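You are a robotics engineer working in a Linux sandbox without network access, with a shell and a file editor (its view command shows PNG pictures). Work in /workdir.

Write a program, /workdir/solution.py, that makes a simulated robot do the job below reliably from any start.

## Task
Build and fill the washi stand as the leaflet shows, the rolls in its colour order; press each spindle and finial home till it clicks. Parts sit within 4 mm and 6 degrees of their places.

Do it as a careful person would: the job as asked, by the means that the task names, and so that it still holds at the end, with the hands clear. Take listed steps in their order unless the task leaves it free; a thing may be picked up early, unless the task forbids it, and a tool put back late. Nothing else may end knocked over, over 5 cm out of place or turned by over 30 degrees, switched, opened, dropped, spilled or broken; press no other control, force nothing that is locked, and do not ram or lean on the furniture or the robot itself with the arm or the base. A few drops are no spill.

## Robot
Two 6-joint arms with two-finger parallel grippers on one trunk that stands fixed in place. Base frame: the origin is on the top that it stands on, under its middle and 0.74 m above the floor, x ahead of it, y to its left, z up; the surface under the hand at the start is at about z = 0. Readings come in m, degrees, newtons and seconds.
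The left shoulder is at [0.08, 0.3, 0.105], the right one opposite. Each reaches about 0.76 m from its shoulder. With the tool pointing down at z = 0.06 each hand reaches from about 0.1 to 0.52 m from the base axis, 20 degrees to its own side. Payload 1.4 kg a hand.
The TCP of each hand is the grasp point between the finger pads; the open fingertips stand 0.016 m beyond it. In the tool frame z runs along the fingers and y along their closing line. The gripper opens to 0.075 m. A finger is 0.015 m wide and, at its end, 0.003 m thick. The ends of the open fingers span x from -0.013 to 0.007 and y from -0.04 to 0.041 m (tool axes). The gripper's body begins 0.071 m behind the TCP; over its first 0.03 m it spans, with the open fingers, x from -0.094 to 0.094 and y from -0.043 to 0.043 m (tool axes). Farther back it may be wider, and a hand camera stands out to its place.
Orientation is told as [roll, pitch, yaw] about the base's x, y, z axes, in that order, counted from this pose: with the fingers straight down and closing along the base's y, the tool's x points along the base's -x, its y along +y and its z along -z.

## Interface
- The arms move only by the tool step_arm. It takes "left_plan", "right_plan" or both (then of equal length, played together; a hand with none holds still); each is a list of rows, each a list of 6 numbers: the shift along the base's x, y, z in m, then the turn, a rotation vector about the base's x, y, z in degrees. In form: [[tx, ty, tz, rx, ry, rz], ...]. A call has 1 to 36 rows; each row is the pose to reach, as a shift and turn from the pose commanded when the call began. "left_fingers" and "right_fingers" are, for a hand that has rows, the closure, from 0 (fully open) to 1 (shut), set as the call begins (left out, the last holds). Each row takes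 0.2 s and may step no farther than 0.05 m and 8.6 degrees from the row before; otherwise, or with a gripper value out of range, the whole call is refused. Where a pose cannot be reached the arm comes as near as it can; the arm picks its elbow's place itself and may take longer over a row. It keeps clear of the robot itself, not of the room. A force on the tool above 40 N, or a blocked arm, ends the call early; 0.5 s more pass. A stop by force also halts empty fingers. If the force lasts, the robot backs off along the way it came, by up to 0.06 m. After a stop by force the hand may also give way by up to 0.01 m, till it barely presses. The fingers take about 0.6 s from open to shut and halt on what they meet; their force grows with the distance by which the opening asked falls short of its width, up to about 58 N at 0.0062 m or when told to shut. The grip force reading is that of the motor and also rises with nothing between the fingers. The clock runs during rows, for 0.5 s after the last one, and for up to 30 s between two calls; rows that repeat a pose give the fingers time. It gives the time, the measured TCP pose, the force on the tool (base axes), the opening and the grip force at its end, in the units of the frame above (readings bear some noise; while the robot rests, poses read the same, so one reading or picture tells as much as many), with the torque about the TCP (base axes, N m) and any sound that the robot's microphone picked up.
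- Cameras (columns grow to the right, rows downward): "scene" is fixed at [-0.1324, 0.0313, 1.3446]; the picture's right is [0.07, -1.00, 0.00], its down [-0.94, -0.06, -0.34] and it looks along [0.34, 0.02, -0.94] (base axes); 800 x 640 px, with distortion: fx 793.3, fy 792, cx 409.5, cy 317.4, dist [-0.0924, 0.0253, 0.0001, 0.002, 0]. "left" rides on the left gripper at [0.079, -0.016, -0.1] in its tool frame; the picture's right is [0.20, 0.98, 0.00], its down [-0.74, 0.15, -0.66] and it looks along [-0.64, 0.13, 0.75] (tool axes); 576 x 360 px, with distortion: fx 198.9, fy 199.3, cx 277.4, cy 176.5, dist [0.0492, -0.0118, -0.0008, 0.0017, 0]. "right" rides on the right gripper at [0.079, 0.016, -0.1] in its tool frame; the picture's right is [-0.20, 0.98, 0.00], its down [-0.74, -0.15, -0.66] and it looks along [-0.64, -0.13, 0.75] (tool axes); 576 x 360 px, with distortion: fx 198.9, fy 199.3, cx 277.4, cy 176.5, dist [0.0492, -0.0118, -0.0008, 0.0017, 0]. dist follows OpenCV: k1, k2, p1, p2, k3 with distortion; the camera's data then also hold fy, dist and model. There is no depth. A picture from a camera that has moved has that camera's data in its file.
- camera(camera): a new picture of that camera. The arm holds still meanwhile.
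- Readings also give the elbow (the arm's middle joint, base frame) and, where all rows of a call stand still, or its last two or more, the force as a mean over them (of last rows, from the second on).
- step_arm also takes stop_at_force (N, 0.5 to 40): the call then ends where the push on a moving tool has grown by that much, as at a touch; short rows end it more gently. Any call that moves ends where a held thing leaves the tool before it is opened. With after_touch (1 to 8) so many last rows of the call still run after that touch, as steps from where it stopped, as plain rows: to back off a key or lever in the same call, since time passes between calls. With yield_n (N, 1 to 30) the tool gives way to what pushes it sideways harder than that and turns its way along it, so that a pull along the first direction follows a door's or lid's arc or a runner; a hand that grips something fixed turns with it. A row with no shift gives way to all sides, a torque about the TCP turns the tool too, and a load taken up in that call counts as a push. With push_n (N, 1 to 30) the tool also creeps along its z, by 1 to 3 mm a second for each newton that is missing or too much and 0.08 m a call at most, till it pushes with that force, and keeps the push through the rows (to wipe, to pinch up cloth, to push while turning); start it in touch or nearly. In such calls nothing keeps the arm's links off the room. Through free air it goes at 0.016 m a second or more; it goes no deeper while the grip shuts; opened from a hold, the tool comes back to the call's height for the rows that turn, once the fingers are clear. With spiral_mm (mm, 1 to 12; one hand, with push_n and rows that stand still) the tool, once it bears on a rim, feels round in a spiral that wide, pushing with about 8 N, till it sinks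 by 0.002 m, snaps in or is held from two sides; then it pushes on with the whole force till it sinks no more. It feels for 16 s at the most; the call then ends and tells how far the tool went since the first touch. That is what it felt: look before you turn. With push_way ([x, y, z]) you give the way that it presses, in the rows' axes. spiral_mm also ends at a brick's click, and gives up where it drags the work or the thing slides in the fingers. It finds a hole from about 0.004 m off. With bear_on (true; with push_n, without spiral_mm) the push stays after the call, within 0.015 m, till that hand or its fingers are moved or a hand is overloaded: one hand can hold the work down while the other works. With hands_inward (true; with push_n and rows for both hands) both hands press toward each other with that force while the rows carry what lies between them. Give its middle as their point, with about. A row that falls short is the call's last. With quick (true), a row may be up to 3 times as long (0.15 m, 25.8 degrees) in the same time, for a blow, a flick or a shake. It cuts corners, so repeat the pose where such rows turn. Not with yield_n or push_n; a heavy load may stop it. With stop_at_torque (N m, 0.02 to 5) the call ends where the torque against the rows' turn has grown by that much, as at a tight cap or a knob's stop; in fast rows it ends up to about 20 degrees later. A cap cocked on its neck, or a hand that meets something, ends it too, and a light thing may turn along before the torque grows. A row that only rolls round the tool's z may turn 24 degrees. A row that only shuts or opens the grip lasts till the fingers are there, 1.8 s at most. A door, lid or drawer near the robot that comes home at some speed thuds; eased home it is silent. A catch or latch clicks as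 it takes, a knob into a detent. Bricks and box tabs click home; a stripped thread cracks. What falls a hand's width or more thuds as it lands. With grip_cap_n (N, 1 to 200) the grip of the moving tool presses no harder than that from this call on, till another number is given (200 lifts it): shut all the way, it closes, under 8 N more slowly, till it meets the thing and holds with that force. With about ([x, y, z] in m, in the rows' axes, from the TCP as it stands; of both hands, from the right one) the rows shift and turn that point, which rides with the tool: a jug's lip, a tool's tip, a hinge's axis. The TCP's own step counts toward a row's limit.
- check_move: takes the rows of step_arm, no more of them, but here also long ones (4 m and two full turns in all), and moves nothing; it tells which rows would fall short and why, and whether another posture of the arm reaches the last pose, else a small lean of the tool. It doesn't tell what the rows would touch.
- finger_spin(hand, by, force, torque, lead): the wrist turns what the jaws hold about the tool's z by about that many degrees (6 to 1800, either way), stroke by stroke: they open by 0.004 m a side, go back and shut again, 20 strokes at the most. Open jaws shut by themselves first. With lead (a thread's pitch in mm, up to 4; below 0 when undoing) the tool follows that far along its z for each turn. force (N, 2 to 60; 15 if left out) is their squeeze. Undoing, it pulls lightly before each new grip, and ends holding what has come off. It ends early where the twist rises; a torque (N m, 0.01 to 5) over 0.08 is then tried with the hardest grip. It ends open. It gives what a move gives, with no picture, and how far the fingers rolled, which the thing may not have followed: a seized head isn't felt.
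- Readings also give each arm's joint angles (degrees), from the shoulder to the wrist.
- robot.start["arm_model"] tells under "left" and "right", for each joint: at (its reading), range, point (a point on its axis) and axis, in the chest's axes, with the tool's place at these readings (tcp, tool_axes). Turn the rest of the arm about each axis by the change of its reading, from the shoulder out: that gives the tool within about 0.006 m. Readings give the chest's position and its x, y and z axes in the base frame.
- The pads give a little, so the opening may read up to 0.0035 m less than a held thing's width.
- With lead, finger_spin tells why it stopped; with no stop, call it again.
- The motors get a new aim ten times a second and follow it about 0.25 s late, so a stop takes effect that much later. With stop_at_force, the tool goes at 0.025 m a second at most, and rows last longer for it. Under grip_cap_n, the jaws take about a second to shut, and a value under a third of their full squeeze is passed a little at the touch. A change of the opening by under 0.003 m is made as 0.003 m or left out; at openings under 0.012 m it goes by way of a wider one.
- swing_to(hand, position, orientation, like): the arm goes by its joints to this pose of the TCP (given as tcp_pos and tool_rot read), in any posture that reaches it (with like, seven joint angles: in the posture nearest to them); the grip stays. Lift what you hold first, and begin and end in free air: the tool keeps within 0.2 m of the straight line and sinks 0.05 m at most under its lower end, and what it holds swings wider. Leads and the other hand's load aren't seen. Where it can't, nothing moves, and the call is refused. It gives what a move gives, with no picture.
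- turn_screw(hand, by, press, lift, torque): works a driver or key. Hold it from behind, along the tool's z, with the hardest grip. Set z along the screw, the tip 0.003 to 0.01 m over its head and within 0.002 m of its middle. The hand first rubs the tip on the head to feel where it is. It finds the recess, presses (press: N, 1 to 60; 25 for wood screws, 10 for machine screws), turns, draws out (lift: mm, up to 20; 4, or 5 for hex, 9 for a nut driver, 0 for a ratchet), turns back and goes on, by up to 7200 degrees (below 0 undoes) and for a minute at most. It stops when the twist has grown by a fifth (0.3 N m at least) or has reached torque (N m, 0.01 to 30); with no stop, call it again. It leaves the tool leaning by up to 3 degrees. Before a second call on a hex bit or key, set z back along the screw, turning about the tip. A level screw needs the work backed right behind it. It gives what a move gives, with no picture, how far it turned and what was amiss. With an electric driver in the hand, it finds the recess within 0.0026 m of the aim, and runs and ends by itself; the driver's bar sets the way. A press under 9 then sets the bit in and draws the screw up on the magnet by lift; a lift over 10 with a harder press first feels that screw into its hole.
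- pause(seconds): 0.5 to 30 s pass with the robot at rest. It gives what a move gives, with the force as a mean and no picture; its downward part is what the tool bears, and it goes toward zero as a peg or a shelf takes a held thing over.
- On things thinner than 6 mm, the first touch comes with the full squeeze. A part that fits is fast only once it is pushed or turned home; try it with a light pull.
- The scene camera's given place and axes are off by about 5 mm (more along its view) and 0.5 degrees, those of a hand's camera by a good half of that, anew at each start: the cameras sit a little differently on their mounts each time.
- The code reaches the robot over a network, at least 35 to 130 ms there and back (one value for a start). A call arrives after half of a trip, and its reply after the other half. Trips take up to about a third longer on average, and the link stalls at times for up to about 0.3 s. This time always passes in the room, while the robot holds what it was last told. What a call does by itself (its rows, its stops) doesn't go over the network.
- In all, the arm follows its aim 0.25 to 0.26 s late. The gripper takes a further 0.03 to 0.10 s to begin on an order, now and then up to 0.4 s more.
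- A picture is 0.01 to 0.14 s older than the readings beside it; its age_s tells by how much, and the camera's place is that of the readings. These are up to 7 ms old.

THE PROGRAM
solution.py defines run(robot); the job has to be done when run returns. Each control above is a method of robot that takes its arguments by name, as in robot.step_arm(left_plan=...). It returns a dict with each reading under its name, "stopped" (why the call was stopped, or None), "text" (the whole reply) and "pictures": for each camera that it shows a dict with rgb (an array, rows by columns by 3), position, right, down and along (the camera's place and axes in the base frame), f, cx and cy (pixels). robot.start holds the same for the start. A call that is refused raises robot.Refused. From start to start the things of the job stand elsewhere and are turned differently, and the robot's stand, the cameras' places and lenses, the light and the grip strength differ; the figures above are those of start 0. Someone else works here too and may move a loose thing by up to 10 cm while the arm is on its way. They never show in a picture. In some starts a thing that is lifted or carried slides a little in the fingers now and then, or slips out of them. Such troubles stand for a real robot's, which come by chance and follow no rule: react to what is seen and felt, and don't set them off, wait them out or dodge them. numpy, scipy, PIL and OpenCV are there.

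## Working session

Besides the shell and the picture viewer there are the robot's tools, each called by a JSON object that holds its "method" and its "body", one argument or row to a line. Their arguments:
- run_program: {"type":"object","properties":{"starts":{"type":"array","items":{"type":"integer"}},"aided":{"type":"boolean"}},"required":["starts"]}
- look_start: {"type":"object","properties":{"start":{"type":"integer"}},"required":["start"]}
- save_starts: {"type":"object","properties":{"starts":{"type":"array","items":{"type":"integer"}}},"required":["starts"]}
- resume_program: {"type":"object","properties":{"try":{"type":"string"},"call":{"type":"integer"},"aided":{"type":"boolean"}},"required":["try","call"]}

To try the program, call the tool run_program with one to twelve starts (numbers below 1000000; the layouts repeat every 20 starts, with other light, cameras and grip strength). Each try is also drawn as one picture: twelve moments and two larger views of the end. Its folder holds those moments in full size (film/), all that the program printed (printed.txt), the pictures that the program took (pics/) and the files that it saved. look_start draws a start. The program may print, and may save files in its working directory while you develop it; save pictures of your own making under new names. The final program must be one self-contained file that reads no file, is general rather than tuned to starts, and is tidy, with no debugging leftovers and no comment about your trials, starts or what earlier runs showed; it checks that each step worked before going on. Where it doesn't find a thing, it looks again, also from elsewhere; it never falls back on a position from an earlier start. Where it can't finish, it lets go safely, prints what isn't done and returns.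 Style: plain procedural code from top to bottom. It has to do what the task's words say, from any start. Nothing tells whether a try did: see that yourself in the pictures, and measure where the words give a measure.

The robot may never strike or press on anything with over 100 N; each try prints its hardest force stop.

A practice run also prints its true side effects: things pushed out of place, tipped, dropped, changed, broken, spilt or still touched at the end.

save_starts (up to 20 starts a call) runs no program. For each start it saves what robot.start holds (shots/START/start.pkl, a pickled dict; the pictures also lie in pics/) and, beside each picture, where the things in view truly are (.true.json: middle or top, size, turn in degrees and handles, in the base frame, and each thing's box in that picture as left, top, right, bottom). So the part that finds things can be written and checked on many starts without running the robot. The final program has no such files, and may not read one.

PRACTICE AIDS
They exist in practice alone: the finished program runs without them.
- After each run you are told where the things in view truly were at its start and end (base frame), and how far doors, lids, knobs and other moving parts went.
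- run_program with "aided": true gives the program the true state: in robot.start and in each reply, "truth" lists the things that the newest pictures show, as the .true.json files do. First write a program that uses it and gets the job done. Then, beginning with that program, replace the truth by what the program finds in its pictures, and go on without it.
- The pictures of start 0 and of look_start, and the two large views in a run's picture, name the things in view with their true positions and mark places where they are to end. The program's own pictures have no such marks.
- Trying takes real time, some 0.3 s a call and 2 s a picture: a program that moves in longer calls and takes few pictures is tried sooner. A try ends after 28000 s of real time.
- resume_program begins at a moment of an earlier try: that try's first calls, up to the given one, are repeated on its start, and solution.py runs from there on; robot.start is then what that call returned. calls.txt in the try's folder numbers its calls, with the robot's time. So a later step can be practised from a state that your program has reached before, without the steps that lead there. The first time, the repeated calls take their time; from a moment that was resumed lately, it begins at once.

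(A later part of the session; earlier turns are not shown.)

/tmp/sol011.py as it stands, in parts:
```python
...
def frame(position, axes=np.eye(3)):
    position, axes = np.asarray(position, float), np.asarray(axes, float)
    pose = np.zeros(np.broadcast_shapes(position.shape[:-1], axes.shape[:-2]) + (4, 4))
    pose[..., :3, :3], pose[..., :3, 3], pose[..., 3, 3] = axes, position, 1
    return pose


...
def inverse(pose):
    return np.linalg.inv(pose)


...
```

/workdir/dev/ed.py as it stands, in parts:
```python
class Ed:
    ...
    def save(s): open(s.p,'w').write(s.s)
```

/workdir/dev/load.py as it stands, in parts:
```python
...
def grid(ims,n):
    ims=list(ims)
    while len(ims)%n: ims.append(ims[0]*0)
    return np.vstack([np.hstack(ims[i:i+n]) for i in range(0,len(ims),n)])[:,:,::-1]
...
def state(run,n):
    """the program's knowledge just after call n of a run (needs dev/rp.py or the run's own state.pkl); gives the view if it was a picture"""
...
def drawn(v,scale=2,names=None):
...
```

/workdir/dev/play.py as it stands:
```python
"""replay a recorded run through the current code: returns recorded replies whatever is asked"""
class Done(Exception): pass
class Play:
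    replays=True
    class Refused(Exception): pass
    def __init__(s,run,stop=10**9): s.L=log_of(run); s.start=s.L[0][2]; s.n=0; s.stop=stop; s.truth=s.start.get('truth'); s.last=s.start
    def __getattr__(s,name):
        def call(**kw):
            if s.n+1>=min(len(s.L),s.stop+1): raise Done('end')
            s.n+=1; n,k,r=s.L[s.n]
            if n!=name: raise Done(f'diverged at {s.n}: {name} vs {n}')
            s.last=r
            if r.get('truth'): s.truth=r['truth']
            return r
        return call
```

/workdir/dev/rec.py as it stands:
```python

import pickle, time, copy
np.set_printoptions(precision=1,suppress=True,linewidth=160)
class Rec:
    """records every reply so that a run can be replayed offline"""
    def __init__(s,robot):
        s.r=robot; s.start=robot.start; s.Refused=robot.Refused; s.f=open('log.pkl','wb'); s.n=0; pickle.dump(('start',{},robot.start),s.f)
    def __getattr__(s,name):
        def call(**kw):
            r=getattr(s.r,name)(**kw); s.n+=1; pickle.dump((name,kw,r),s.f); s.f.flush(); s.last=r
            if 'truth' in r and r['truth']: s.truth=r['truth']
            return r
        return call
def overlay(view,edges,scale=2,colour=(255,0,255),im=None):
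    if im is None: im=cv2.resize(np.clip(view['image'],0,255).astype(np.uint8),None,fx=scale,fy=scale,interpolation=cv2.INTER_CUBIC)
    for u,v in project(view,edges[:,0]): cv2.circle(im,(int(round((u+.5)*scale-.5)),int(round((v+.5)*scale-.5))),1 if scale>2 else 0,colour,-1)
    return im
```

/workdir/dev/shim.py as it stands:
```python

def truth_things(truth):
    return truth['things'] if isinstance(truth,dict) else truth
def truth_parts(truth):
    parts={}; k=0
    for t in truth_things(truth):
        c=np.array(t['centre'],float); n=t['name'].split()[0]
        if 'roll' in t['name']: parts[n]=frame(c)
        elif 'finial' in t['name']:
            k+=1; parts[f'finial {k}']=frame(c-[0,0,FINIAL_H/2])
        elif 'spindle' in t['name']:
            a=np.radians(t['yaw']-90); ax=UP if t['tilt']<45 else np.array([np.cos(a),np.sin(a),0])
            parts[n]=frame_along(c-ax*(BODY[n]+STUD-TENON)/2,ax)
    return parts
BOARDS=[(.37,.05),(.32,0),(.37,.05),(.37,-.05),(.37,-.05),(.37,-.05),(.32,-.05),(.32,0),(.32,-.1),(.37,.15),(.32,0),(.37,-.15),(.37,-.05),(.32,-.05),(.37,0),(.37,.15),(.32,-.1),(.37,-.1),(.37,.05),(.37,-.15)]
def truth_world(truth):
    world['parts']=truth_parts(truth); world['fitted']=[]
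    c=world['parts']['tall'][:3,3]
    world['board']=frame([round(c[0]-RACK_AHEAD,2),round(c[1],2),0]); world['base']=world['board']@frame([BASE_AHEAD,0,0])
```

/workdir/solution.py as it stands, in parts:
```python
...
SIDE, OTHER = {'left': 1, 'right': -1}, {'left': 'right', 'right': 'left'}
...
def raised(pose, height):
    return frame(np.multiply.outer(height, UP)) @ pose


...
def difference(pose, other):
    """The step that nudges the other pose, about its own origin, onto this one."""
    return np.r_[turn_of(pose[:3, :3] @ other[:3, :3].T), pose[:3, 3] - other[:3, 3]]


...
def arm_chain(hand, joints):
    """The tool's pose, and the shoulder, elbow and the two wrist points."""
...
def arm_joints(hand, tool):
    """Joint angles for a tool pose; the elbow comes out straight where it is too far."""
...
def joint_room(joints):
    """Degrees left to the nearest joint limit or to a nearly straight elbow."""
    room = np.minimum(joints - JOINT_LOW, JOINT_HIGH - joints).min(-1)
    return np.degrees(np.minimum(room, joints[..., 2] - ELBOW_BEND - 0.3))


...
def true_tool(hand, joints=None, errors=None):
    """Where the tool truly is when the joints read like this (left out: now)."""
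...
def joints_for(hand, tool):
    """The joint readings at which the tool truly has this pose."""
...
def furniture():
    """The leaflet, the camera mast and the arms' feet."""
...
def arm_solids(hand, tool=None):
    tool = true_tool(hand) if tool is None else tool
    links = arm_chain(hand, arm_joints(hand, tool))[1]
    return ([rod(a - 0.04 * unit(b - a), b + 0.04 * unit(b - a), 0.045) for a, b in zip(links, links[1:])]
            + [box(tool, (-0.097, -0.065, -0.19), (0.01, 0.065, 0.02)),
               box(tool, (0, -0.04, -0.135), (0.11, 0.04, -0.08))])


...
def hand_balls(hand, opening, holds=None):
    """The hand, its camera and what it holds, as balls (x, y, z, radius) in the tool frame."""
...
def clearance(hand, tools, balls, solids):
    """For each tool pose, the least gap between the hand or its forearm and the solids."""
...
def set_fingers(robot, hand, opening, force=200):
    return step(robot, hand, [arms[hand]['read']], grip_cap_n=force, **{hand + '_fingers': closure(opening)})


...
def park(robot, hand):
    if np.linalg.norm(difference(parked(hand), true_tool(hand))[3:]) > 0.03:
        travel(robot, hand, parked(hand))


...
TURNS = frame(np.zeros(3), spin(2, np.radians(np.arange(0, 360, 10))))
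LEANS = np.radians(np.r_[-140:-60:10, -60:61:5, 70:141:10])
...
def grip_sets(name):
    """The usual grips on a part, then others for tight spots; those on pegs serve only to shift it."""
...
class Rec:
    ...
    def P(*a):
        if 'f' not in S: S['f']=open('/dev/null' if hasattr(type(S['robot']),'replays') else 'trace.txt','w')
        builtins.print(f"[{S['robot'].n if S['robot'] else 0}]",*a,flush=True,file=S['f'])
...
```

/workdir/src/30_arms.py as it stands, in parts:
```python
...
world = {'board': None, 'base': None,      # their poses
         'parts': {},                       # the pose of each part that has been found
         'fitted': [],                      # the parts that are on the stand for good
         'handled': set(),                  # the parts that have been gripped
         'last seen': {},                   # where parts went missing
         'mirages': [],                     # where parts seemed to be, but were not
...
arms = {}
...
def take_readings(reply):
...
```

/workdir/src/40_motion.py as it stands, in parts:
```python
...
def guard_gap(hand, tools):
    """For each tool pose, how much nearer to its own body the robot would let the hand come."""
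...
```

{"method": "run_program", "body": {
  "starts": [16,19,10,11,12,14,15,18]
}}

```text
start 16: the program ran to its end; ended at 648 s after 437 calls; force stops 0; side effects: none; picture: runs/014_start16/film.png
truly, at the start (base frame, m): pink washi roll middle [0.364, -0.186, 0.015], turned -105.0 degrees; red washi roll middle [0.145, -0.042, 0.012], turned 133.0 degrees; orange washi roll middle [0.113, -0.19, 0.008], turned -66.0 degrees; yellow washi roll middle [0.152, 0.115, 0.013], turned 69.0 degrees; green washi roll middle [0.451, -0.294, 0.015], turned -77.0 degrees; teal washi roll middle [0.334, -0.028, 0.015], turned -26.0 degrees; blue washi roll middle [0.374, 0.257, 0.011], turned -58.0 degrees; purple washi roll middle [0.214, -0.424, 0.015], turned -78.0 degrees; black washi roll middle [0.036, -0.175, 0.008], turned -8.0 degrees; white washi roll middle [0.334, 0.107, 0.015], turned -163.0 degrees; short beech spindle middle [0.464, -0.062, 0.02], turned 180.0 degrees; walnut finial middle [0.448, 0.253, 0.015], turned -73.0 degrees; medium beech spindle middle [0.394, 0.089, 0.02], turned 171.0 degrees; walnut finial middle [0.292, -0.489, 0.012], turned -148.0 degrees; tall beech spindle middle [0.425, -0.1, 0.06], turned 90.0 degrees; walnut finial middle [0.357, 0.04, 0.019], turned 11.0 degrees
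truly, at the end (base frame, m): pink washi roll middle [0.246, -0.022, 0.037], turned -75.0 degrees; red washi roll middle [0.245, -0.024, 0.052], turned 84.0 degrees; orange washi roll middle [0.244, -0.101, 0.037], turned 74.0 degrees; yellow washi roll middle [0.245, -0.101, 0.052], turned 117.0 degrees; green washi roll middle [0.245, -0.099, 0.067], turned 110.0 degrees; teal washi roll middle [0.245, -0.18, 0.037], turned -68.0 degrees; blue washi roll middle [0.246, -0.179, 0.052], turned -59.0 degrees; purple washi roll middle [0.245, -0.179, 0.067], turned -30.0 degrees; black washi roll middle [0.036, -0.175, 0.008], turned -8.0 degrees; white washi roll middle [0.334, 0.107, 0.015], turned -163.0 degrees; short beech spindle middle [0.245, -0.022, 0.044], turned 93.0 degrees; walnut finial middle [0.448, 0.253, 0.015], turned -73.0 degrees; medium beech spindle middle [0.245, -0.1, 0.051], turned 63.0 degrees; walnut finial middle [0.292, -0.489, 0.012], turned -148.0 degrees; tall beech spindle middle [0.245, -0.178, 0.066], turned 69.0 degrees; walnut finial middle [0.357, 0.04, 0.019], turned 11.0 degrees
[379] black: the fingers do not get down round it
[391] black: the fingers do not get down round it
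[394] black: the left arm has no clear way
[406] black: the fingers do not get down round it
[409] black: the left arm has no clear way
[422] black: the fingers do not get down round it
[436] black: the fingers do not get down round it
[436] Stopped: black could not be put in its place. Not done: black, white, finial 1, finial 2, finial 3

start 19: the program ran to its end; ended at 153 s after 67 calls; force stops 0; side effects: none; picture: runs/014_start19/film.png
truly, at the start (base frame, m): pink washi roll middle [0.431, -0.209, 0.015], turned -141.0 degrees; red washi roll middle [0.343, 0.076, 0.015], turned -38.0 degrees; orange washi roll middle [0.311, -0.387, 0.015], turned 78.0 degrees; yellow washi roll middle [0.348, 0.195, 0.013], turned -175.0 degrees; green washi roll middle [0.46, -0.359, 0.015], turned -97.0 degrees; teal washi roll middle [0.411, -0.056, 0.015], turned -68.0 degrees; blue washi roll middle [0.279, 0.196, 0.013], turned 118.0 degrees; purple washi roll middle [0.419, -0.511, 0.011], turned -135.0 degrees; black washi roll middle [0.179, -0.321, 0.008], turned 135.0 degrees; white washi roll middle [0.468, 0.056, 0.015], turned -122.0 degrees; short beech spindle middle [0.52, -0.08, 0.02], turned 140.0 degrees; walnut finial middle [0.217, 0.135, 0.019], turned 84.0 degrees; medium beech spindle middle [0.493, -0.274, 0.02], turned -131.0 degrees; tall beech spindle middle [0.475, -0.15, 0.06], turned 90.0 degrees; walnut finial middle [0.427, -0.119, 0.019], turned 153.0 degrees; tape project board middle [0.37, -0.15, 0.012], turned -90.0 degrees
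truly, at the end (base frame, m): pink washi roll middle [0.431, -0.209, 0.015], turned -141.0 degrees; red washi roll middle [0.343, 0.076, 0.015], turned -38.0 degrees; orange washi roll middle [0.311, -0.387, 0.015], turned 78.0 degrees; yellow washi roll middle [0.348, 0.195, 0.013], turned -175.0 degrees; green washi roll middle [0.46, -0.359, 0.015], turned -97.0 degrees; teal washi roll middle [0.411, -0.056, 0.015], turned -68.0 degrees; blue washi roll middle [0.279, 0.196, 0.013], turned 118.0 degrees; purple washi roll middle [0.419, -0.511, 0.011], turned -135.0 degrees; black washi roll middle [0.179, -0.321, 0.008], turned 135.0 degrees; white washi roll middle [0.468, 0.056, 0.015], turned -122.0 degrees; short beech spindle middle [0.526, -0.086, 0.02], turned -38.0 degrees; walnut finial middle [0.217, 0.135, 0.019], turned 84.0 degrees; medium beech spindle middle [0.492, -0.277, 0.02], turned -107.0 degrees; walnut finial middle [0.226, -0.504, 0.015], turned 11.0 degrees; tall beech spindle middle [0.475, -0.15, 0.06], turned 90.0 degrees; walnut finial middle [0.427, -0.119, 0.019], turned 153.0 degrees
[54] short: the fingers did not close on it
[58] short: no grip on it is within reach
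[60] short: no grip on it is within reach
[62] short: no grip on it is within reach
[64] short: no grip on it is within reach
[66] short: no grip on it is within reach
[66] Stopped: short could not be put in its place. Not done: short, medium, tall, pink, red, orange, yellow, green, teal, blue, purple, black, white, finial 1, finial 2, finial 3

start 10: the program ran to its end; ended at 715 s after 471 calls; force stops 0; side effects: none; picture: runs/014_start10/film.png
truly, at the start (base frame, m): pink washi roll middle [0.322, -0.213, 0.015], turned -126.0 degrees; red washi roll middle [0.176, 0.198, 0.015], turned 87.0 degrees; orange washi roll middle [0.099, -0.126, 0.008], turned 89.0 degrees; yellow washi roll middle [0.328, 0.354, 0.012], turned 11.0 degrees; green washi roll middle [0.388, -0.131, 0.015], turned 10.0 degrees; teal washi roll middle [0.424, 0.204, 0.015], turned -163.0 degrees; blue washi roll middle [0.238, 0.348, 0.013], turned -96.0 degrees; black washi roll middle [0.23, -0.258, 0.015], turned -3.0 degrees; white washi roll middle [0.363, 0.115, 0.015], turned -166.0 degrees; short beech spindle middle [0.441, -0.153, 0.02], turned 178.0 degrees; walnut finial middle [0.161, 0.264, 0.019], turned -18.0 degrees; medium beech spindle middle [0.393, -0.203, 0.02], turned -179.0 degrees; walnut finial middle [0.348, -0.333, 0.019], turned 19.0 degrees; tall beech spindle middle [0.425, 0.0, 0.06], turned 90.0 degrees; walnut finial middle [0.333, -0.068, 0.019], turned 103.0 degrees; tape project board middle [0.32, 0.0, 0.012], turned -90.0 degrees
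truly, at the end (base frame, m): pink washi roll middle [0.245, 0.077, 0.037], turned -69.0 degrees; red washi roll middle [0.246, 0.077, 0.052], turned 147.0 degrees; orange washi roll middle [0.245, 0.002, 0.037], turned -108.0 degrees; yellow washi roll middle [0.246, 0.002, 0.052], turned 29.0 degrees; green washi roll middle [0.245, 0.001, 0.067], turned -100.0 degrees; teal washi roll middle [0.245, -0.076, 0.037], turned 136.0 degrees; blue washi roll middle [0.245, -0.077, 0.052], turned 121.0 degrees; purple washi roll middle [0.245, -0.078, 0.067], turned 162.0 degrees; black washi roll middle [0.245, -0.077, 0.082], turned 29.0 degrees; white washi roll middle [0.245, -0.078, 0.097], turned -176.0 degrees; walnut finial middle [0.245, 0.0, 0.09], turned 157.0 degrees; walnut finial middle [0.245, -0.078, 0.12], turned -153.0 degrees; tall beech spindle middle [0.245, -0.078, 0.066], turned 71.0 degrees; walnut finial middle [0.245, 0.078, 0.075], turned 114.0 degrees; marble base middle [0.245, 0.0, 0.018], turned -90.0 degrees; tape project board middle [0.32, 0.0, 0.012], turned -90.0 degrees
[470] The stand is built and filled.

start 11: the program ran to its end; ended at 868 s after 549 calls; force stops 0; side effects: none; picture: runs/014_start11/film.png
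truly, at the start (base frame, m): pink washi roll middle [0.382, -0.214, 0.015], turned -153.0 degrees; red washi roll middle [0.365, 0.163, 0.015], turned -22.0 degrees; orange washi roll middle [0.248, -0.321, 0.015], turned 118.0 degrees; yellow washi roll middle [0.227, 0.168, 0.015], turned -16.0 degrees; green washi roll middle [0.371, -0.352, 0.015], turned 8.0 degrees; teal washi roll middle [0.484, 0.067, 0.015], turned 22.0 degrees; blue washi roll middle [0.23, 0.059, 0.015], turned -6.0 degrees; purple washi roll middle [0.423, -0.527, 0.008], turned -24.0 degrees; black washi roll middle [0.262, -0.487, 0.015], turned -100.0 degrees; white washi roll middle [0.378, 0.04, 0.015], turned -63.0 degrees; short beech spindle middle [0.445, -0.323, 0.02], turned -72.0 degrees; walnut finial middle [0.431, 0.189, 0.019], turned 119.0 degrees; medium beech spindle middle [0.429, -0.034, 0.02], turned -176.0 degrees; walnut finial middle [0.371, -0.449, 0.019], turned 175.0 degrees; tall beech spindle middle [0.475, -0.15, 0.06], turned 90.0 degrees; walnut finial middle [0.479, -0.021, 0.019], turned -41.0 degrees
truly, at the end (base frame, m): pink washi roll middle [0.294, -0.072, 0.037], turned 90.0 degrees; red washi roll middle [0.294, -0.071, 0.052], turned 87.0 degrees; orange washi roll middle [0.294, -0.15, 0.037], turned 10.0 degrees; yellow washi roll middle [0.295, -0.151, 0.052], turned 178.0 degrees; green washi roll middle [0.296, -0.149, 0.067], turned -30.0 degrees; teal washi roll middle [0.296, -0.229, 0.037], turned 31.0 degrees; blue washi roll middle [0.294, -0.229, 0.052], turned -38.0 degrees; purple washi roll middle [0.296, -0.229, 0.067], turned -102.0 degrees; black washi roll middle [0.295, -0.229, 0.082], turned -158.0 degrees; white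 washi roll middle [0.294, -0.228, 0.097], turned 130.0 degrees; short beech spindle middle [0.295, -0.072, 0.044], turned 108.0 degrees; walnut finial middle [0.295, -0.15, 0.09], turned 84.0 degrees; medium beech spindle middle [0.295, -0.15, 0.051], turned 39.0 degrees; walnut finial middle [0.295, -0.228, 0.12], turned -135.0 degrees; tall beech spindle middle [0.295, -0.228, 0.066], turned 100.0 degrees; walnut finial middle [0.295, -0.072, 0.075], turned -70.0 degrees
[299] green: it slipped from the fingers
[548] The stand is built and filled.

start 12: the program ran to its end; ended at 721 s after 479 calls; force stops 0; side effects: none; picture: runs/014_start12/film.png
truly, at the start (base frame, m): pink washi roll middle [0.384, -0.072, 0.015], turned -45.0 degrees; red washi roll middle [0.356, 0.3, 0.012], turned 2.0 degrees; orange washi roll middle [0.404, -0.395, 0.013], turned 69.0 degrees; yellow washi roll middle [0.242, 0.123, 0.015], turned -44.0 degrees; green washi roll middle [0.393, -0.222, 0.015], turned 137.0 degrees; teal washi roll middle [0.469, 0.128, 0.015], turned 15.0 degrees; blue washi roll middle [0.242, 0.282, 0.015], turned 84.0 degrees; purple washi roll middle [0.046, -0.151, 0.008], turned -78.0 degrees; black washi roll middle [0.205, -0.352, 0.013], turned 12.0 degrees; white washi roll middle [0.418, 0.034, 0.015], turned -47.0 degrees; short beech spindle middle [0.376, 0.129, 0.02], turned 154.0 degrees; walnut finial middle [0.377, 0.222, 0.019], turned 144.0 degrees; medium beech spindle middle [0.443, -0.168, 0.02], turned -164.0 degrees; walnut finial middle [0.312, -0.398, 0.016], turned 20.0 degrees; tall beech spindle middle [0.475, -0.05, 0.06], turned 90.0 degrees; walnut finial middle [0.506, -0.204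, 0.019], turned -127.0 degrees
truly, at the end (base frame, m): pink washi roll middle [0.297, 0.027, 0.037], turned -159.0 degrees; red washi roll middle [0.297, 0.03, 0.052], turned 40.0 degrees; orange washi roll middle [0.296, -0.05, 0.037], turned 149.0 degrees; yellow washi roll middle [0.298, -0.05, 0.052], turned -64.0 degrees; green washi roll middle [0.297, -0.051, 0.067], turned 26.0 degrees; teal washi roll middle [0.295, -0.126, 0.037], turned -25.0 degrees; blue washi roll middle [0.296, -0.127, 0.052], turned -30.0 degrees; purple washi roll middle [0.295, -0.126, 0.067], turned -29.0 degrees; black washi roll middle [0.297, -0.128, 0.082], turned -136.0 degrees; white washi roll middle [0.296, -0.128, 0.097], turned -69.0 degrees; short beech spindle middle [0.297, 0.029, 0.044], turned 141.0 degrees; walnut finial middle [0.293, 0.028, 0.081], turned -106.0 degrees; medium beech spindle middle [0.296, -0.049, 0.051], turned -175.0 degrees; walnut finial middle [0.312, -0.398, 0.016], turned 20.0 degrees; tall beech spindle middle [0.296, -0.127, 0.066], turned 97.0 degrees; walnut finial middle [0.506, -0.204, 0.019], turned -127.0 degrees
[42] short: it is not where it was
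[438] finial 1: the fingers did not close on it
[447] finial 1: the fingers did not close on it
[457] finial 1: the fingers did not close on it
[467] finial 1: the fingers did not close on it
[477] finial 1: the fingers did not close on it
[477] Stopped: finial 1 could not be put in its place. Not done: finial 1, finial 2, finial 3

start 14: the program ran to its end; ended at 868 s after 578 calls; force stops 0; side effects: none; picture: runs/014_start14/film.png
truly, at the start (base frame, m): pink washi roll middle [0.364, -0.224, 0.015], turned 53.0 degrees; red washi roll middle [0.383, 0.331, 0.015], turned -51.0 degrees; orange washi roll middle [0.198, -0.142, 0.012], turned -104.0 degrees; yellow washi roll middle [0.196, -0.003, 0.012], turned -71.0 degrees; green washi roll middle [0.488, -0.149, 0.015], turned -173.0 degrees; teal washi roll middle [0.405, 0.061, 0.015], turned 86.0 degrees; blue washi roll middle [0.516, 0.296, 0.015], turned -108.0 degrees; purple washi roll middle [0.313, -0.352, 0.012], turned -155.0 degrees; black washi roll middle [0.443, -0.359, 0.011], turned -54.0 degrees; white washi roll middle [0.445, 0.153, 0.015], turned 167.0 degrees; short beech spindle middle [0.515, 0.172, 0.02], turned -173.0 degrees; walnut finial middle [0.259, 0.358, 0.012], turned -28.0 degrees; medium beech spindle middle [0.495, -0.222, 0.02], turned -164.0 degrees; walnut finial middle [0.45, -0.285, 0.019], turned 90.0 degrees; tall beech spindle middle [0.475, 0.0, 0.06], turned 90.0 degrees; walnut finial middle [0.398, -0.1, 0.019], turned -107.0 degrees
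truly, at the end (base frame, m): pink washi roll middle [0.295, 0.076, 0.037], turned 110.0 degrees; red washi roll middle [0.294, 0.078, 0.052], turned 49.0 degrees; orange washi roll middle [0.296, 0.001, 0.037], turned -74.0 degrees; yellow washi roll middle [0.294, 0.001, 0.052], turned -131.0 degrees; green washi roll middle [0.296, -0.001, 0.067], turned -142.0 degrees; teal washi roll middle [0.296, -0.079, 0.037], turned -47.0 degrees; blue washi roll middle [0.294, -0.077, 0.052], turned -158.0 degrees; purple washi roll middle [0.294, -0.079, 0.067], turned -44.0 degrees; black washi roll middle [0.295, -0.079, 0.082], turned 74.0 degrees; white washi roll middle [0.294, -0.077, 0.097], turned 128.0 degrees; walnut finial middle [0.295, -0.078, 0.12], turned 132.0 degrees; walnut finial middle [0.295, 0.0, 0.09], turned -80.0 degrees; walnut finial middle [0.295, 0.078, 0.075], turned 138.0 degrees; marble base middle [0.295, 0.0, 0.018], turned -90.0 degrees; folded red t-shirt middle [0.2, -0.737, 0.035], turned -89.0 degrees; tape project board middle [0.37, 0.0, 0.012], turned -90.0 degrees
[577] The stand is built and filled.

start 15: the program ran to its end; ended at 782 s after 512 calls; force stops 0; side effects: none; picture: runs/014_start15/film.png
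truly, at the start (base frame, m): pink washi roll middle [0.427, -0.06, 0.015], turned -93.0 degrees; red washi roll middle [0.351, 0.442, 0.015], turned 14.0 degrees; orange washi roll middle [0.258, -0.172, 0.015], turned -111.0 degrees; yellow washi roll middle [0.236, 0.431, 0.015], turned 112.0 degrees; green washi roll middle [0.469, 0.005, 0.015], turned 44.0 degrees; teal washi roll middle [0.418, 0.314, 0.015], turned -95.0 degrees; blue washi roll middle [0.223, 0.33, 0.015], turned -3.0 degrees; purple washi roll middle [0.061, -0.112, 0.008], turned 164.0 degrees; black washi roll middle [0.11, 0.028, 0.008], turned -69.0 degrees; white washi roll middle [0.501, 0.284, 0.015], turned -180.0 degrees; short beech spindle middle [0.437, 0.095, 0.02], turned 178.0 degrees; walnut finial middle [0.417, 0.501, 0.016], turned -160.0 degrees; medium beech spindle middle [0.408, 0.17, 0.02], turned -159.0 degrees; walnut finial middle [0.349, -0.232, 0.012], turned -118.0 degrees; tall beech spindle middle [0.475, 0.15, 0.06], turned 90.0 degrees; walnut finial middle [0.404, 0.246, 0.019], turned 150.0 degrees
truly, at the end (base frame, m): pink washi roll middle [0.295, 0.229, 0.037], turned -63.0 degrees; red washi roll middle [0.294, 0.228, 0.052], turned 113.0 degrees; orange washi roll middle [0.294, 0.151, 0.037], turned 47.0 degrees; yellow washi roll middle [0.296, 0.15, 0.052], turned -98.0 degrees; green washi roll middle [0.294, 0.15, 0.067], turned 44.0 degrees; teal washi roll middle [0.294, 0.073, 0.037], turned -12.0 degrees; blue washi roll middle [0.294, 0.072, 0.052], turned 82.0 degrees; purple washi roll middle [0.294, 0.072, 0.067], turned 4.0 degrees; black washi roll middle [0.296, 0.071, 0.082], turned 108.0 degrees; white washi roll middle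 [0.294, 0.073, 0.097], turned 78.0 degrees; short beech spindle middle [0.295, 0.228, 0.044], turned -147.0 degrees; walnut finial middle [0.295, 0.15, 0.09], turned 89.0 degrees; medium beech spindle middle [0.295, 0.15, 0.051], turned -147.0 degrees; walnut finial middle [0.295, 0.072, 0.12], turned -87.0 degrees; tall beech spindle middle [0.295, 0.072, 0.066], turned 73.0 degrees; walnut finial middle [0.295, 0.228, 0.075], turned 124.0 degrees
[225] orange: the left arm did not get there
[259] yellow: it is not where it was
[511] The stand is built and filled.

start 18: the program ran to its end; ended at 848 s after 549 calls; force stops 0; side effects: none; picture: runs/014_start18/film.png
truly, at the start (base frame, m): pink washi roll middle [0.35, -0.13, 0.015], turned 164.0 degrees; red washi roll middle [0.538, 0.326, 0.013], turned 133.0 degrees; orange washi roll middle [0.121, -0.106, 0.008], turned -143.0 degrees; yellow washi roll middle [0.204, 0.024, 0.013], turned 92.0 degrees; green washi roll middle [0.474, -0.156, 0.015], turned 90.0 degrees; teal washi roll middle [0.428, 0.209, 0.015], turned -52.0 degrees; blue washi roll middle [0.319, 0.207, 0.015], turned -81.0 degrees; purple washi roll middle [0.172, -0.262, 0.008], turned 117.0 degrees; black washi roll middle [0.259, -0.288, 0.015], turned -58.0 degrees; white washi roll middle [0.391, -0.037, 0.015], turned -90.0 degrees; short beech spindle middle [0.518, 0.141, 0.02], turned -168.0 degrees; walnut finial middle [0.432, 0.312, 0.019], turned 17.0 degrees; medium beech spindle middle [0.448, -0.091, 0.02], turned -167.0 degrees; walnut finial middle [0.338, -0.317, 0.012], turned -78.0 degrees; tall beech spindle middle [0.475, 0.05, 0.06], turned 90.0 degrees; walnut finial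 middle [0.421, 0.11, 0.019], turned -61.0 degrees
truly, at the end (base frame, m): pink washi roll middle [0.295, 0.128, 0.037], turned -180.0 degrees; red washi roll middle [0.296, 0.127, 0.052], turned 166.0 degrees; orange washi roll middle [0.294, 0.051, 0.037], turned 37.0 degrees; yellow washi roll middle [0.295, 0.049, 0.052], turned 35.0 degrees; green washi roll middle [0.295, 0.049, 0.067], turned -7.0 degrees; teal washi roll middle [0.295, -0.027, 0.037], turned 38.0 degrees; blue washi roll middle [0.294, -0.028, 0.052], turned 17.0 degrees; purple washi roll middle [0.295, -0.029, 0.067], turned 68.0 degrees; black washi roll middle [0.294, -0.029, 0.082], turned 22.0 degrees; white washi roll middle [0.295, -0.028, 0.097], turned -90.0 degrees; walnut finial middle [0.295, 0.128, 0.075], turned -174.0 degrees; walnut finial middle [0.295, -0.028, 0.12], turned 111.0 degrees; tall beech spindle middle [0.295, -0.028, 0.066], turned 61.0 degrees; walnut finial middle [0.295, 0.05, 0.09], turned -83.0 degrees; marble base middle [0.295, 0.05, 0.018], turned -90.0 degrees; folded red t-shirt middle [0.2, -0.687, 0.035], turned -89.0 degrees
[120] medium: the fingers do not get down round it
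[132] medium: the fingers do not get down round it
[243] pink: the left arm did not get there
[548] The stand is built and filled.
```

```bash
cd /workdir; ls runs | tail -8 | tr '\n' ' '; echo; echo "--12"; awk -F'[][]' '$2>=415 && $2<=447' runs/014_start12/trace.txt | grep -v "   look" | cut -c1-130; python3 - <<'E'
import pickle
def log_of(run):
    out=[]
    with open(f'/workdir/runs/{run}/log.pkl','rb') as f:
        while True:
            try: out.append(pickle.load(f))
            except EOFError: return out
L=log_of('014_start12')
for k in range(425,478):
    n,kw,r=L[k]
    for h in ('left','right'):
        if kw.get(h+'_fingers')==1.0: print(k,h,r[h+'_width'])
E
echo "--19"; awk -F'[][]' '$2>=20 && $2<=60' runs/014_start19/trace.txt | grep -v "   look" | cut -c1-130
```

```text
014_start10 014_start11 014_start12 014_start14 014_start15 014_start16 014_start18 014_start19 
--12
[418]   sink 3 short 5.1 off [-0.4 -2.1  8.1] F [-1.2 -2.1  3.2]
[419]   feel 0.003 off [-0.1 -0.8  7.7]
[420]   feel 0.006 off [-0.5 -2.7  8.5]
[422]    hold 64 m0.64/0.62 s0.53 shift 0.2
[425]   sink 3 short 3.9 off [0.3 0.9 7. ] F [ 0.6 -3.2  1.9]
[426]   feel 0.003 off [2.5 1.2 5.8]
[429]   sink 2 short 2.9 off [1.8 0.6 4.9] F [ 0.9 -1.7  5.2]
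[433]    in place finial 1 True 62 m0.67 [-1.  -3.3  1.7] c0.92
[438] !! finial 1: the fingers did not close on it
[441]    in place finial 1 True 56 m0.64 [-1.6 -3.4  1.2] c0.91
[443]    in place finial 1 True 62 m0.68 [-1.5 -3.1  1.4] c0.89
[447] !! finial 1: the fingers did not close on it
437 left 0.0365
446 left 0.0364
456 left 0.0365
466 left 0.0365
476 left 0.0365
--19
[20]    spot left  [] missing ['short', 'finial 3']
[22]    spot left  [] missing ['short', 'finial 3']
[25]    spot right  [] missing ['short', 'finial 3']
[27]    spot right  [] missing ['short', 'finial 3']
[29]    spot right  ['short'] missing ['finial 3']
[32]    spot left  [] missing ['finial 3']
[35]    spot right  [] missing ['finial 3']
[37]    spot right  [] missing ['finial 3']
[39]    spot right  ['finial 3'] missing []
[41]    spot right  ['tall', 'teal', 'short'] missing ['finial 2']
[41]  plan short 0.12 left at [517.5 -89.1  19.9] ax [0.42, 0.91, 0.0] lean 90 w10 o18 RELAY
[44]    refit 38 m0.74 c0.88 [-1.1 -0.4 -0.3]
[54] !! short: the fingers did not close on it
[58]    spot right  ['tall', 'teal', 'short'] missing ['finial 2']
[58]  plan short -1.00
[58] !! short: no grip on it is within reach
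[60]    spot right  ['tall', 'teal', 'short'] missing ['finial 2']
[60]  plan short -1.00
[60] !! short: no grip on it is within reach
```

```bash
cd /workdir; export OMP_NUM_THREADS=1 OPENBLAS_NUM_THREADS=1; cat > dev/short.py <<'E'
exec(open('/workdir/dev/load.py').read())
import re
for run in sys.argv[1:]:
    last=None
    for k,(name,kw,r) in enumerate(log_of(run)):
        for l in r.get('text','').split('\n'):
            if 'out of reach' in l:
                h=l.split()[0]; why=re.findall(r'row \d+: ([^;]*); short by ([\d.]+) m and ([\d.]+)',l); key=(h,why[0][0] if why else l)
                if not (last and last[0]==key and k-last[1]<3):
                    take_readings(r); world['board']=frame([0.35,0,0])
                    print(run,k,h,why[:1] or l,np.round(r[h+'_tcp_pos'],3).tolist(),np.round(np.degrees(arms[h]['joints'])).astype(int).tolist(),f"guard {guard_gap(h,arms[h]['read'])*1000:.0f} open {arms[h]['opening']*1000:.0f}")
                last=(key,k)
E
python3 dev/short.py 014_start16 014_start15 014_start18 014_start12 014_start10 | cut -c1-190
```

```text
014_start16 370 right [("the arm would meet the robot's body", '0.012', '7.0')] [0.032, -0.173, 0.08] [100, -8, 126, 75, 1, 4] guard 13 open 59
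014_start16 382 right [("the arm would meet the robot's body", '0.012', '7.0')] [0.032, -0.172, 0.078] [100, -8, 126, 74, 1, 3] guard 13 open 59
014_start16 397 right [("the arm would meet the robot's body", '0.01', '7.0')] [0.033, -0.171, 0.08] [100, -7, 126, 75, 1, 3] guard 14 open 59
014_start16 421 left [("the arm would meet the robot's body", '0.01', '0.0')] [0.049, -0.156, 0.038] [-90, 27, 93, 33, -6, 9] guard 5 open 59
014_start16 427 right [("the arm would meet the robot's body", '0.01', '6.0')] [0.033, -0.172, 0.079] [100, -7, 126, 75, 1, 3] guard 13 open 59
014_start15 225 left [('the arm would meet the other arm', '0.021', '4.0')] [0.303, -0.138, 0.086] [-73, 48, 53, 76, 22, 101] guard 104 open 59
014_start18 55 left [('the arm would meet the other arm', '0.009', '0.0')] [0.23, -0.172, 0.047] [-79, 52, 51, 65, 16, 42] guard 30 open 8
014_start18 243 left [('the arm would meet the other arm', '0.029', '3.0')] [0.345, -0.135, 0.11] [-71, 47, 56, 67, 35, 100] guard 135 open 59
```

```bash
cd /workdir; export OMP_NUM_THREADS=1 OPENBLAS_NUM_THREADS=1; (python3 dev/rp.py runs/014_start19/solution.py 014_start19 70 & python3 dev/rp.py runs/014_start16/solution.py 014_start16 372; wait); cat > /tmp/a.py <<'E'
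exec(open('dev/load.py').read())
ims=[drawn(state('014_start19',n),2)[0:420,250:900] for n in (44,58)]
cv2.imwrite('/tmp/c.png',grid(ims,2))
L=log_of('014_start19')
for k in range(45,55):
    state('014_start19',k); r=L[k][2]; print(k,(true_tool('left')[:3,3]*1000).round(1),r['left_width'],np.round(r['left_wrist_force'],0),[l[-70:] for l in r['text'].split('\n') if 'reach' in l])
print(np.degrees(arms['left']['joints']).round(), true_tool('left')[:3,:3].round(2).T.tolist())
for run,k in [('014_start15',225),('014_start18',243),('014_start18',55)]:
    r=log_of(run)[k][2]; take_readings(r); print(run,k,np.degrees(arms['right']['joints']).round(),r['right_tcp_pos'],(clearance('left',arms['left']['read'][None],hand_balls('left',0.06),arm_solids('right',arms['right']['read']))*1000).round())
E
python3 /tmp/a.py; awk -F'[][]' '$2>=218 && $2<=226' runs/014_start15/trace.txt | cut -c1-120
```

```text
None
end
45 [521.1 -60.2  49.6] 0.0184 [-5.  3. -1.] []
46 [516.5 -59.   44.5] 0.0184 [ 8. -5.  0.] []
47 [514.2 -56.   42. ] 0.0184 [ 0. -1. -1.] []
48 [514.6 -58.   46. ] 0.0184 [ 2. -0. -1.] []
49 [522.8 -62.   33.7] 0.0184 [-3.  2.  1.] []
50 [523.7 -62.5  33.8] 0.0184 [-2.  1.  0.] []
51 [523.1 -63.5  33.5] 0.0184 [-2.  2.  2.] []
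52 [524.  -62.1  33.4] 0.0184 [-0. -1.  4.] []
53 [523.4 -61.3  29.1] 0.0 [-0.  0.  1.] []
54 [531.5 -64.9  35.7] 0.0259 [-0. -1.  2.] []
[-32.  47.  70.  34.   1. -99.] [[-0.41, -0.91, 0.0], [-0.77, 0.35, -0.53], [0.49, -0.22, -0.85]]
014_start15 225 [ -3. -26. 118.  70.   1.  -3.] [0.2443, -0.31, 0.1497] [45.]
014_start18 243 [ -4. -26. 117.  71.  -2.   2.] [0.2424, -0.3168, 0.1535] [44.]
014_start18 55 [ -6. -26. 118.  70.  -1.   1.] [0.2411, -0.3208, 0.1498] [22.]
[220]    look l 743/0.83 0.1d 1.2mm stand 270/0.84 
[220]    in place red True 131 m0.85 [-1.5  0.2  0.1] c0.70
[220] DONE red t 48
[223]    look r 478/0.76 0.6d 3.4mm stand 210/0.76 
[223]    spot right  ['orange', 'finial 3'] missing []
[223]  plan orange 0.96 left at [ 250.  -161.7   14.7] ax [-0.01, -0.0, 1.0] lean -25 w43 o59 
[225] !! orange: the left arm did not get there
```

View /tmp/c.png

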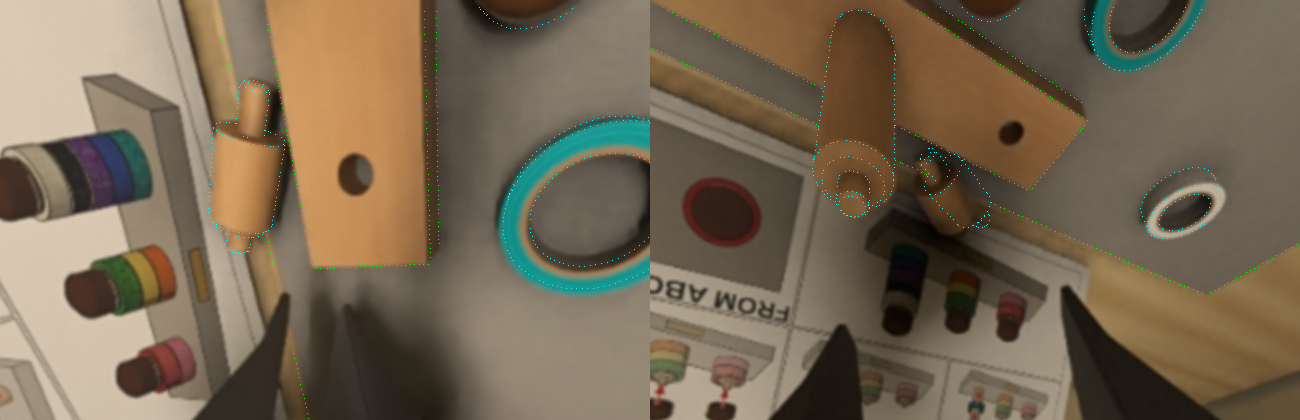

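```bash
cd /workdir; export OMP_NUM_THREADS=1 OPENBLAS_NUM_THREADS=1; awk -F'[][]' '$2>=364 && $2<=372' runs/014_start16/trace.txt | cut -c1-110; awk -F'[][]' '$2>=110 && $2<=134' runs/014_start18/trace.txt | grep -v "   look" | cut -c1-120; grep -E "plan short" runs/013_start19/trace.txt | cut -c1-120
cp solution.py /tmp/sol_014.py
python3 - <<'E'
import pickle,base64
S=pickle.load(open('/tmp/state_014_start16.pkl','rb')); v,w,a=S[368] if 368 in S else S[367]
print(368 in S, w['parts']['black'][:3,3])
open('/tmp/probe2.py','w').write('''
def run(robot):
    import pickle,base64,collections
    w,a=pickle.loads(base64.b64decode(%r)); world.update(w); arms.update(a); take_readings(robot.start)
    pose=world['parts']['black']; out=[]
    for hand in SIDE: park(robot,hand)
    def ok(hand,T):
        j0=arms[hand]['joints']; H=raised(T,0.07); j1=joints_for(hand,H)
        m0=np.r_[j0[0],np.radians([0,90,70,0,0])]; m1=np.r_[j1[0]*0.7,j1[1]-0.25,j1[2]-0.1,j1[3:]]
        way=np.vstack([np.linspace(j0,m0,3)[1:],np.linspace(m0,m1,7)[1:],np.linspace(m1,j1,4)[1:],joints_for(hand,T)])
        o=arms[hand]['read']; rows=[np.r_[P[:3,3]-o[:3,3],np.degrees(difference(P,o)[:3])].tolist() for P in arm_chain(hand,way)[0]]
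        return len(rows),robot.check_move(**{hand+'_plan':rows})['text']
    for tag,opening,leans in [('grip',0.051,LEANS),('grip-wide',0.075,LEANS),('bore',0.0,LEANS)]:
        for hand in SIDE:
            set_fingers(robot,hand,opening)
            g=grip_sets('black')[0]; tools=(pose@TURNS@g['poses'][:,None]).reshape(-1,4,4)
            B=hand_balls(hand,min(opening,0.051)); cl=clearance(hand,tools,B,furniture()+arm_solids(OTHER[hand]))
            sel=np.where((joint_room(arm_joints(hand,tools))>3)&(tools[:,2,2]<-0.45)&(cl>-0.012))[0]
            for k in sel: out.append((tag,hand,np.degrees(LEANS[k//36]).round(),k%%36,tools[k],cl[k],guard_gap(hand,tools[k]),*ok(hand,tools[k])))
    pickle.dump(out,open('probe.pkl','wb')); print(len(out))
'''%base64.b64encode(pickle.dumps((w,a))))
E
cat src/*.py /tmp/probe2.py > solution.py
```

```text
[364]   sink 1 short -0.7 off [-0.4 -1.1  0.3] F [0.  0.1 0.4]
[367]    look r 831/0.82 0.2d 0.9mm stand 437/0.75 
[367]    in place purple True 105 m0.85 [-0.1 -1.6  0.3] c0.76
[367] DONE purple t 73
[369]    look r 404/0.78 0.9d 3.6mm stand 218/0.69 
[369]    spot right  ['black'] missing []
[369]  plan black 0.00 right at [  41.9 -182.6    7.3] ax [-0.0, 0.0, 1.0] lean -20 w43 o59 
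[371]    look r 464/0.76 0.9d 3.7mm stand 266/0.74 
[371]    refit 49 m0.95 c0.83 [-0.   0.4 -0.2]
[111]    spot right  ['white', 'green', 'medium'] missing ['pink']
[111]  plan medium 0.92 left at [ 439.9 -100.6   20. ] ax [-0.21, 0.98, 0.0] lean -50 w25 o41 
[114]    refit 30 m0.77 c0.86 [-0.  -0.2  0.1]
[120] !! medium: the fingers do not get down round it
[123]    spot right  ['white', 'green', 'medium'] missing ['pink']
[123]  plan medium 0.54 left at [ 439.8 -100.8   20. ] ax [-0.2, 0.98, 0.0] lean -50 w25 o41 
[126]    refit 26 m0.78 c0.80 [ 0.1 -0.2  0.1]
[132] !! medium: the fingers do not get down round it
[47]  plan short 0.16 left at [519.  -87.1  19.7] ax [-0.42, -0.91, 0.0] lean -90 w10 o18 RELAY
[64]  plan short 0.92 left at [260.8  42.6  19.9] ax [-0.87, -0.5, -0.0] lean 45 w25 o41 
True [ 0.04144761 -0.18215047  0.00752554]
```

{"method": "resume_program", "body": {
  "try": "014_start16",
  "call": 368
}}

```text
start 16: the program ran to its end; ended at 627 s after 1569 calls; force stops 0; side effects: none; picture: runs/015_start16/film.png
truly, at the start (base frame, m): pink washi roll middle [0.364, -0.186, 0.015], turned -105.0 degrees; red washi roll middle [0.145, -0.042, 0.012], turned 133.0 degrees; orange washi roll middle [0.113, -0.19, 0.008], turned -66.0 degrees; yellow washi roll middle [0.152, 0.115, 0.013], turned 69.0 degrees; green washi roll middle [0.451, -0.294, 0.015], turned -77.0 degrees; teal washi roll middle [0.334, -0.028, 0.015], turned -26.0 degrees; blue washi roll middle [0.374, 0.257, 0.011], turned -58.0 degrees; purple washi roll middle [0.214, -0.424, 0.015], turned -78.0 degrees; black washi roll middle [0.036, -0.175, 0.008], turned -8.0 degrees; white washi roll middle [0.334, 0.107, 0.015], turned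 -163.0 degrees; short beech spindle middle [0.464, -0.062, 0.02], turned 180.0 degrees; walnut finial middle [0.448, 0.253, 0.015], turned -73.0 degrees; medium beech spindle middle [0.394, 0.089, 0.02], turned 171.0 degrees; walnut finial middle [0.292, -0.489, 0.012], turned -148.0 degrees; tall beech spindle middle [0.425, -0.1, 0.06], turned 90.0 degrees; walnut finial middle [0.357, 0.04, 0.019], turned 11.0 degrees
truly, at the end (base frame, m): pink washi roll middle [0.246, -0.022, 0.037], turned -75.0 degrees; red washi roll middle [0.245, -0.024, 0.052], turned 84.0 degrees; orange washi roll middle [0.244, -0.101, 0.037], turned 74.0 degrees; yellow washi roll middle [0.245, -0.101, 0.052], turned 117.0 degrees; green washi roll middle [0.245, -0.099, 0.067], turned 110.0 degrees; teal washi roll middle [0.245, -0.18, 0.037], turned -68.0 degrees; blue washi roll middle [0.246, -0.179, 0.052], turned -59.0 degrees; purple washi roll middle [0.245, -0.179, 0.067], turned -30.0 degrees; black washi roll middle [0.036, -0.175, 0.008], turned -8.0 degrees; white washi roll middle [0.334, 0.107, 0.015], turned -163.0 degrees; short beech spindle middle [0.245, -0.022, 0.044], turned 93.0 degrees; walnut finial middle [0.448, 0.253, 0.015], turned -73.0 degrees; medium beech spindle middle [0.245, -0.1, 0.051], turned 63.0 degrees; walnut finial middle [0.292, -0.489, 0.012], turned -148.0 degrees; tall beech spindle middle [0.245, -0.178, 0.066], turned 69.0 degrees; walnut finial middle [0.357, 0.04, 0.019], turned 11.0 degrees
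1562
```

```bash
cd /workdir; cp /tmp/sol_014.py solution.py; export OMP_NUM_THREADS=1 OPENBLAS_NUM_THREADS=1; cat > /tmp/a.py <<'E'
exec(open('dev/load.py').read())
import re,collections
D=pickle.load(open('runs/015_start16/probe.pkl','rb'))
for tag in ('grip','grip-wide','bore'):
    for hand in SIDE:
        d=[e for e in D if e[0]==tag and e[1]==hand]; ok=[e for e in d if 'every row' in e[-1]]
        print(tag,hand,len(d),'ok',len(ok),[(int(e[2]),int(e[3]),round(e[5]*1000),round(e[6]*1000)) for e in ok][:14])
        near=[]
        for e in d:
            m=re.findall(r'row (\d+): ([^;]*); short by ([\d.]+) m',e[-1])
            if m and int(m[0][0])==e[-2]: near.append((float(m[0][2]),int(e[2]),int(e[3]),round(e[6]*1000)))
        print('    nearest misses',sorted(near)[:5])
E
python3 /tmp/a.py
cat > /tmp/b.py <<'E'
exec(open('dev/load.py').read())
L=log_of('014_start18')
for k in range(115,121):
    n,kw,r=L[k]; print(k,n,np.round(kw.get('left_plan',[[0]*3])[-1][:3],4).tolist(),r.get('left_tcp_pos'),r.get('left_wrist_force'),np.round(np.delete(r['left_joint angles'],2)).tolist())
E
python3 /tmp/b.py
```

```text
grip left 183 ok 15 [(30, 26, 4, -11), (35, 25, 4, -16), (35, 26, 0, -10), (35, 30, -12, 11), (40, 24, 0, -21), (40, 25, 4, -15), (45, 24, 0, -20), (45, 25, 4, -14), (50, 23, -4, -24), (50, 24, 0, -19), (50, 25, 4, -13), (55, 24, 0, -18), (55, 25, 4, -12), (60, 24, 0, -17)]
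    nearest misses [(0.004, 30, 25, -17), (0.009, 40, 26, -9), (0.011, 45, 23, -25), (0.012, 25, 25, -18), (0.012, 35, 24, -21)]
grip right 316 ok 2 [(-15, 14, -9, -4), (-10, 9, -8, -8)]
    nearest misses [(0.017, -10, 14, -7), (0.02, -15, 9, -6), (0.025, -5, 14, -9), (0.025, 5, 14, -9), (0.027, 10, 14, -7)]
grip-wide left 183 ok 12 [(30, 25, 3, -17), (30, 26, 4, -11), (35, 25, 4, -16), (35, 26, 0, -10), (35, 30, -12, 11), (40, 25, 4, -15), (45, 24, 0, -20), (45, 25, 4, -14), (50, 24, 0, -19), (50, 25, 4, -13), (55, 25, 4, -12), (60, 25, 4, -11)]
    nearest misses [(0.007, 40, 24, -21), (0.009, 40, 26, -9), (0.012, 25, 25, -18), (0.019, 35, 24, -21), (0.022, 45, 26, -13)]
grip-wide right 316 ok 2 [(-15, 14, -9, -4), (-10, 9, -8, -8)]
    nearest misses [(0.017, -10, 14, -7), (0.02, -15, 9, -6), (0.027, -5, 14, -9), (0.028, 10, 14, -7), (0.029, 5, 14, -9)]
bore left 204 ok 93 [(-60, 1, 11, -33), (-60, 2, 12, -32), (-60, 3, 10, -30), (-55, 1, 12, -33), (-55, 2, 12, -33), (-55, 3, 10, -31), (-50, 1, 12, -34), (-50, 2, 12, -34), (-50, 3, 10, -32), (-45, 1, 12, -34), (-45, 2, 11, -35), (-45, 3, 10, -33), (-40, 1, 12, -34), (-40, 2, 11, -35)]
    nearest misses [(0.009, 40, 26, -9), (0.022, 45, 26, -13), (0.033, 30, 27, -5), (0.035, 50, 26, -15), (0.05, 35, 29, -3)]
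bore right 360 ok 95 [(-60, 1, 11, -33), (-60, 2, 12, -32), (-55, 1, 12, -33), (-55, 2, 12, -33), (-55, 3, 10, -31), (-50, 2, 12, -34), (-50, 3, 10, -32), (-50, 4, 8, -28), (-45, 2, 11, -35), (-45, 3, 10, -33), (-45, 4, 8, -28), (-45, 5, 7, -23), (-40, 2, 11, -35), (-40, 3, 10, -33)]
    nearest misses [(0.004, -20, 1, -33), (0.004, 0, 4, -32), (0.004, 0, 5, -29), (0.004, 0, 6, -25), (0.004, 5, 4, -33)]
115 step_arm [-0.0004, -0.0002, -0.031] [0.4424, -0.0745, 0.0451] [0.1, -0.3, -0.2] [40.0, 39.0, 75.0, 32.0, 67.0, -30.0]
116 step_arm [-0.001, 0.0018, 0.0004] [0.44, -0.0727, 0.0393] [0.2, -0.9, 0.0] [40.0, 39.0, 76.0, 32.0, 67.0, -30.0]
117 step_arm [0.0014, -0.0, 0.0062] [0.4423, -0.0716, 0.044] [-2.1, 1.4, -2.3] [39.0, 39.0, 76.0, 32.0, 66.0, -31.0]
118 step_arm [-0.0009, -0.0011, 0.0016] [0.442, -0.0729, 0.0471] [2.3, -0.7, -0.1] [39.0, 38.0, 76.0, 31.0, 67.0, -30.0]
119 step_arm [-0.0006, 0.0001, -0.0195] [0.4429, -0.074, 0.0351] [0.9, 0.3, 0.9] [40.0, 39.0, 78.0, 29.0, 67.0, -30.0]
120 step_arm [0.0, 0.0, 0.04] [0.4405, -0.0738, 0.0669] [-0.6, 0.6, -1.8] [40.0, 38.0, 72.0, 37.0, 67.0, -30.0]
```

```bash
cd /workdir; export OMP_NUM_THREADS=1 OPENBLAS_NUM_THREADS=1; cat > /tmp/a.py <<'E'
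exec(open('dev/load.py').read())
D=pickle.load(open('runs/015_start16/probe.pkl','rb')); state('014_start16',368)
for hand in SIDE:
    d=[e for e in D if e[0]=='grip-wide' and e[1]==hand]; T=np.array([e[4] for e in d]); ok=np.array(['every row' in e[-1] for e in d])
    R=T@inverse(true_tool(hand,arm_joints(hand,T)))@T; g=guard_gap(hand,R)*1000; o=np.argsort(-g)[:26]
    print(hand,'shift',((R-T)[:,:3,3].mean(0)*1000).round(),' '.join(f"{g[k]:.0f}{'+' if ok[k] else '-'}({int(d[k][2])},{d[k][3]},c{d[k][5]*1000:.0f})" for k in o))
E
python3 /tmp/a.py; python3 - <<'E'
from PIL import Image
import glob
im=Image.open('/workdir/shots/0/pics/000_scene.png').convert('RGB'); im.crop((230,0,570,200)).resize((1020,600),Image.LANCZOS).save('/tmp/c.png')
E
```

```text
left shift [ 6. 22. -1.] 12-(25,30,c1) 12-(30,31,c-11) 11-(30,30,c-7) 11-(20,29,c4) 10+(45,25,c4) 10+(40,25,c4) 10+(55,25,c4) 10+(50,25,c4) 10+(60,25,c4) 9+(35,25,c4) 9-(25,31,c-0) 8+(30,25,c3) 8-(25,26,c5) 7-(15,28,c5) 7-(20,30,c1) 7-(60,24,c-0) 6-(15,29,c1) 6-(55,24,c-0) 6+(50,24,c-0) 5-(25,25,c2) 5+(45,24,c-0) 5-(25,32,c-4) 4+(30,26,c4) 4-(25,29,c4) 4-(40,24,c0) 4-(20,31,c-5)
right shift [-10.   9.   0.] 12-(-60,15,c-6) 11-(-55,15,c-6) 11-(-50,15,c-6) 11-(-45,15,c-7) 11-(-40,15,c-8) 10-(-35,15,c-9) 10-(-30,15,c-10) 9-(-25,15,c-12) 8-(-15,15,c-12) 8-(-10,15,c-12) 7-(-5,15,c-11) 7-(0,15,c-11) 6-(-20,14,c-9) 6-(-60,16,c-9) 6-(-20,10,c4) 6-(-55,16,c-9) 5-(5,15,c-11) 5-(-50,16,c-9) 5-(-45,16,c-9) 5-(-40,16,c-9) 5-(-35,16,c-9) 4-(10,15,c-11) 4-(-30,16,c-10) 4-(-25,16,c-12) 3-(-25,14,c-9) 3-(15,15,c-11)
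```

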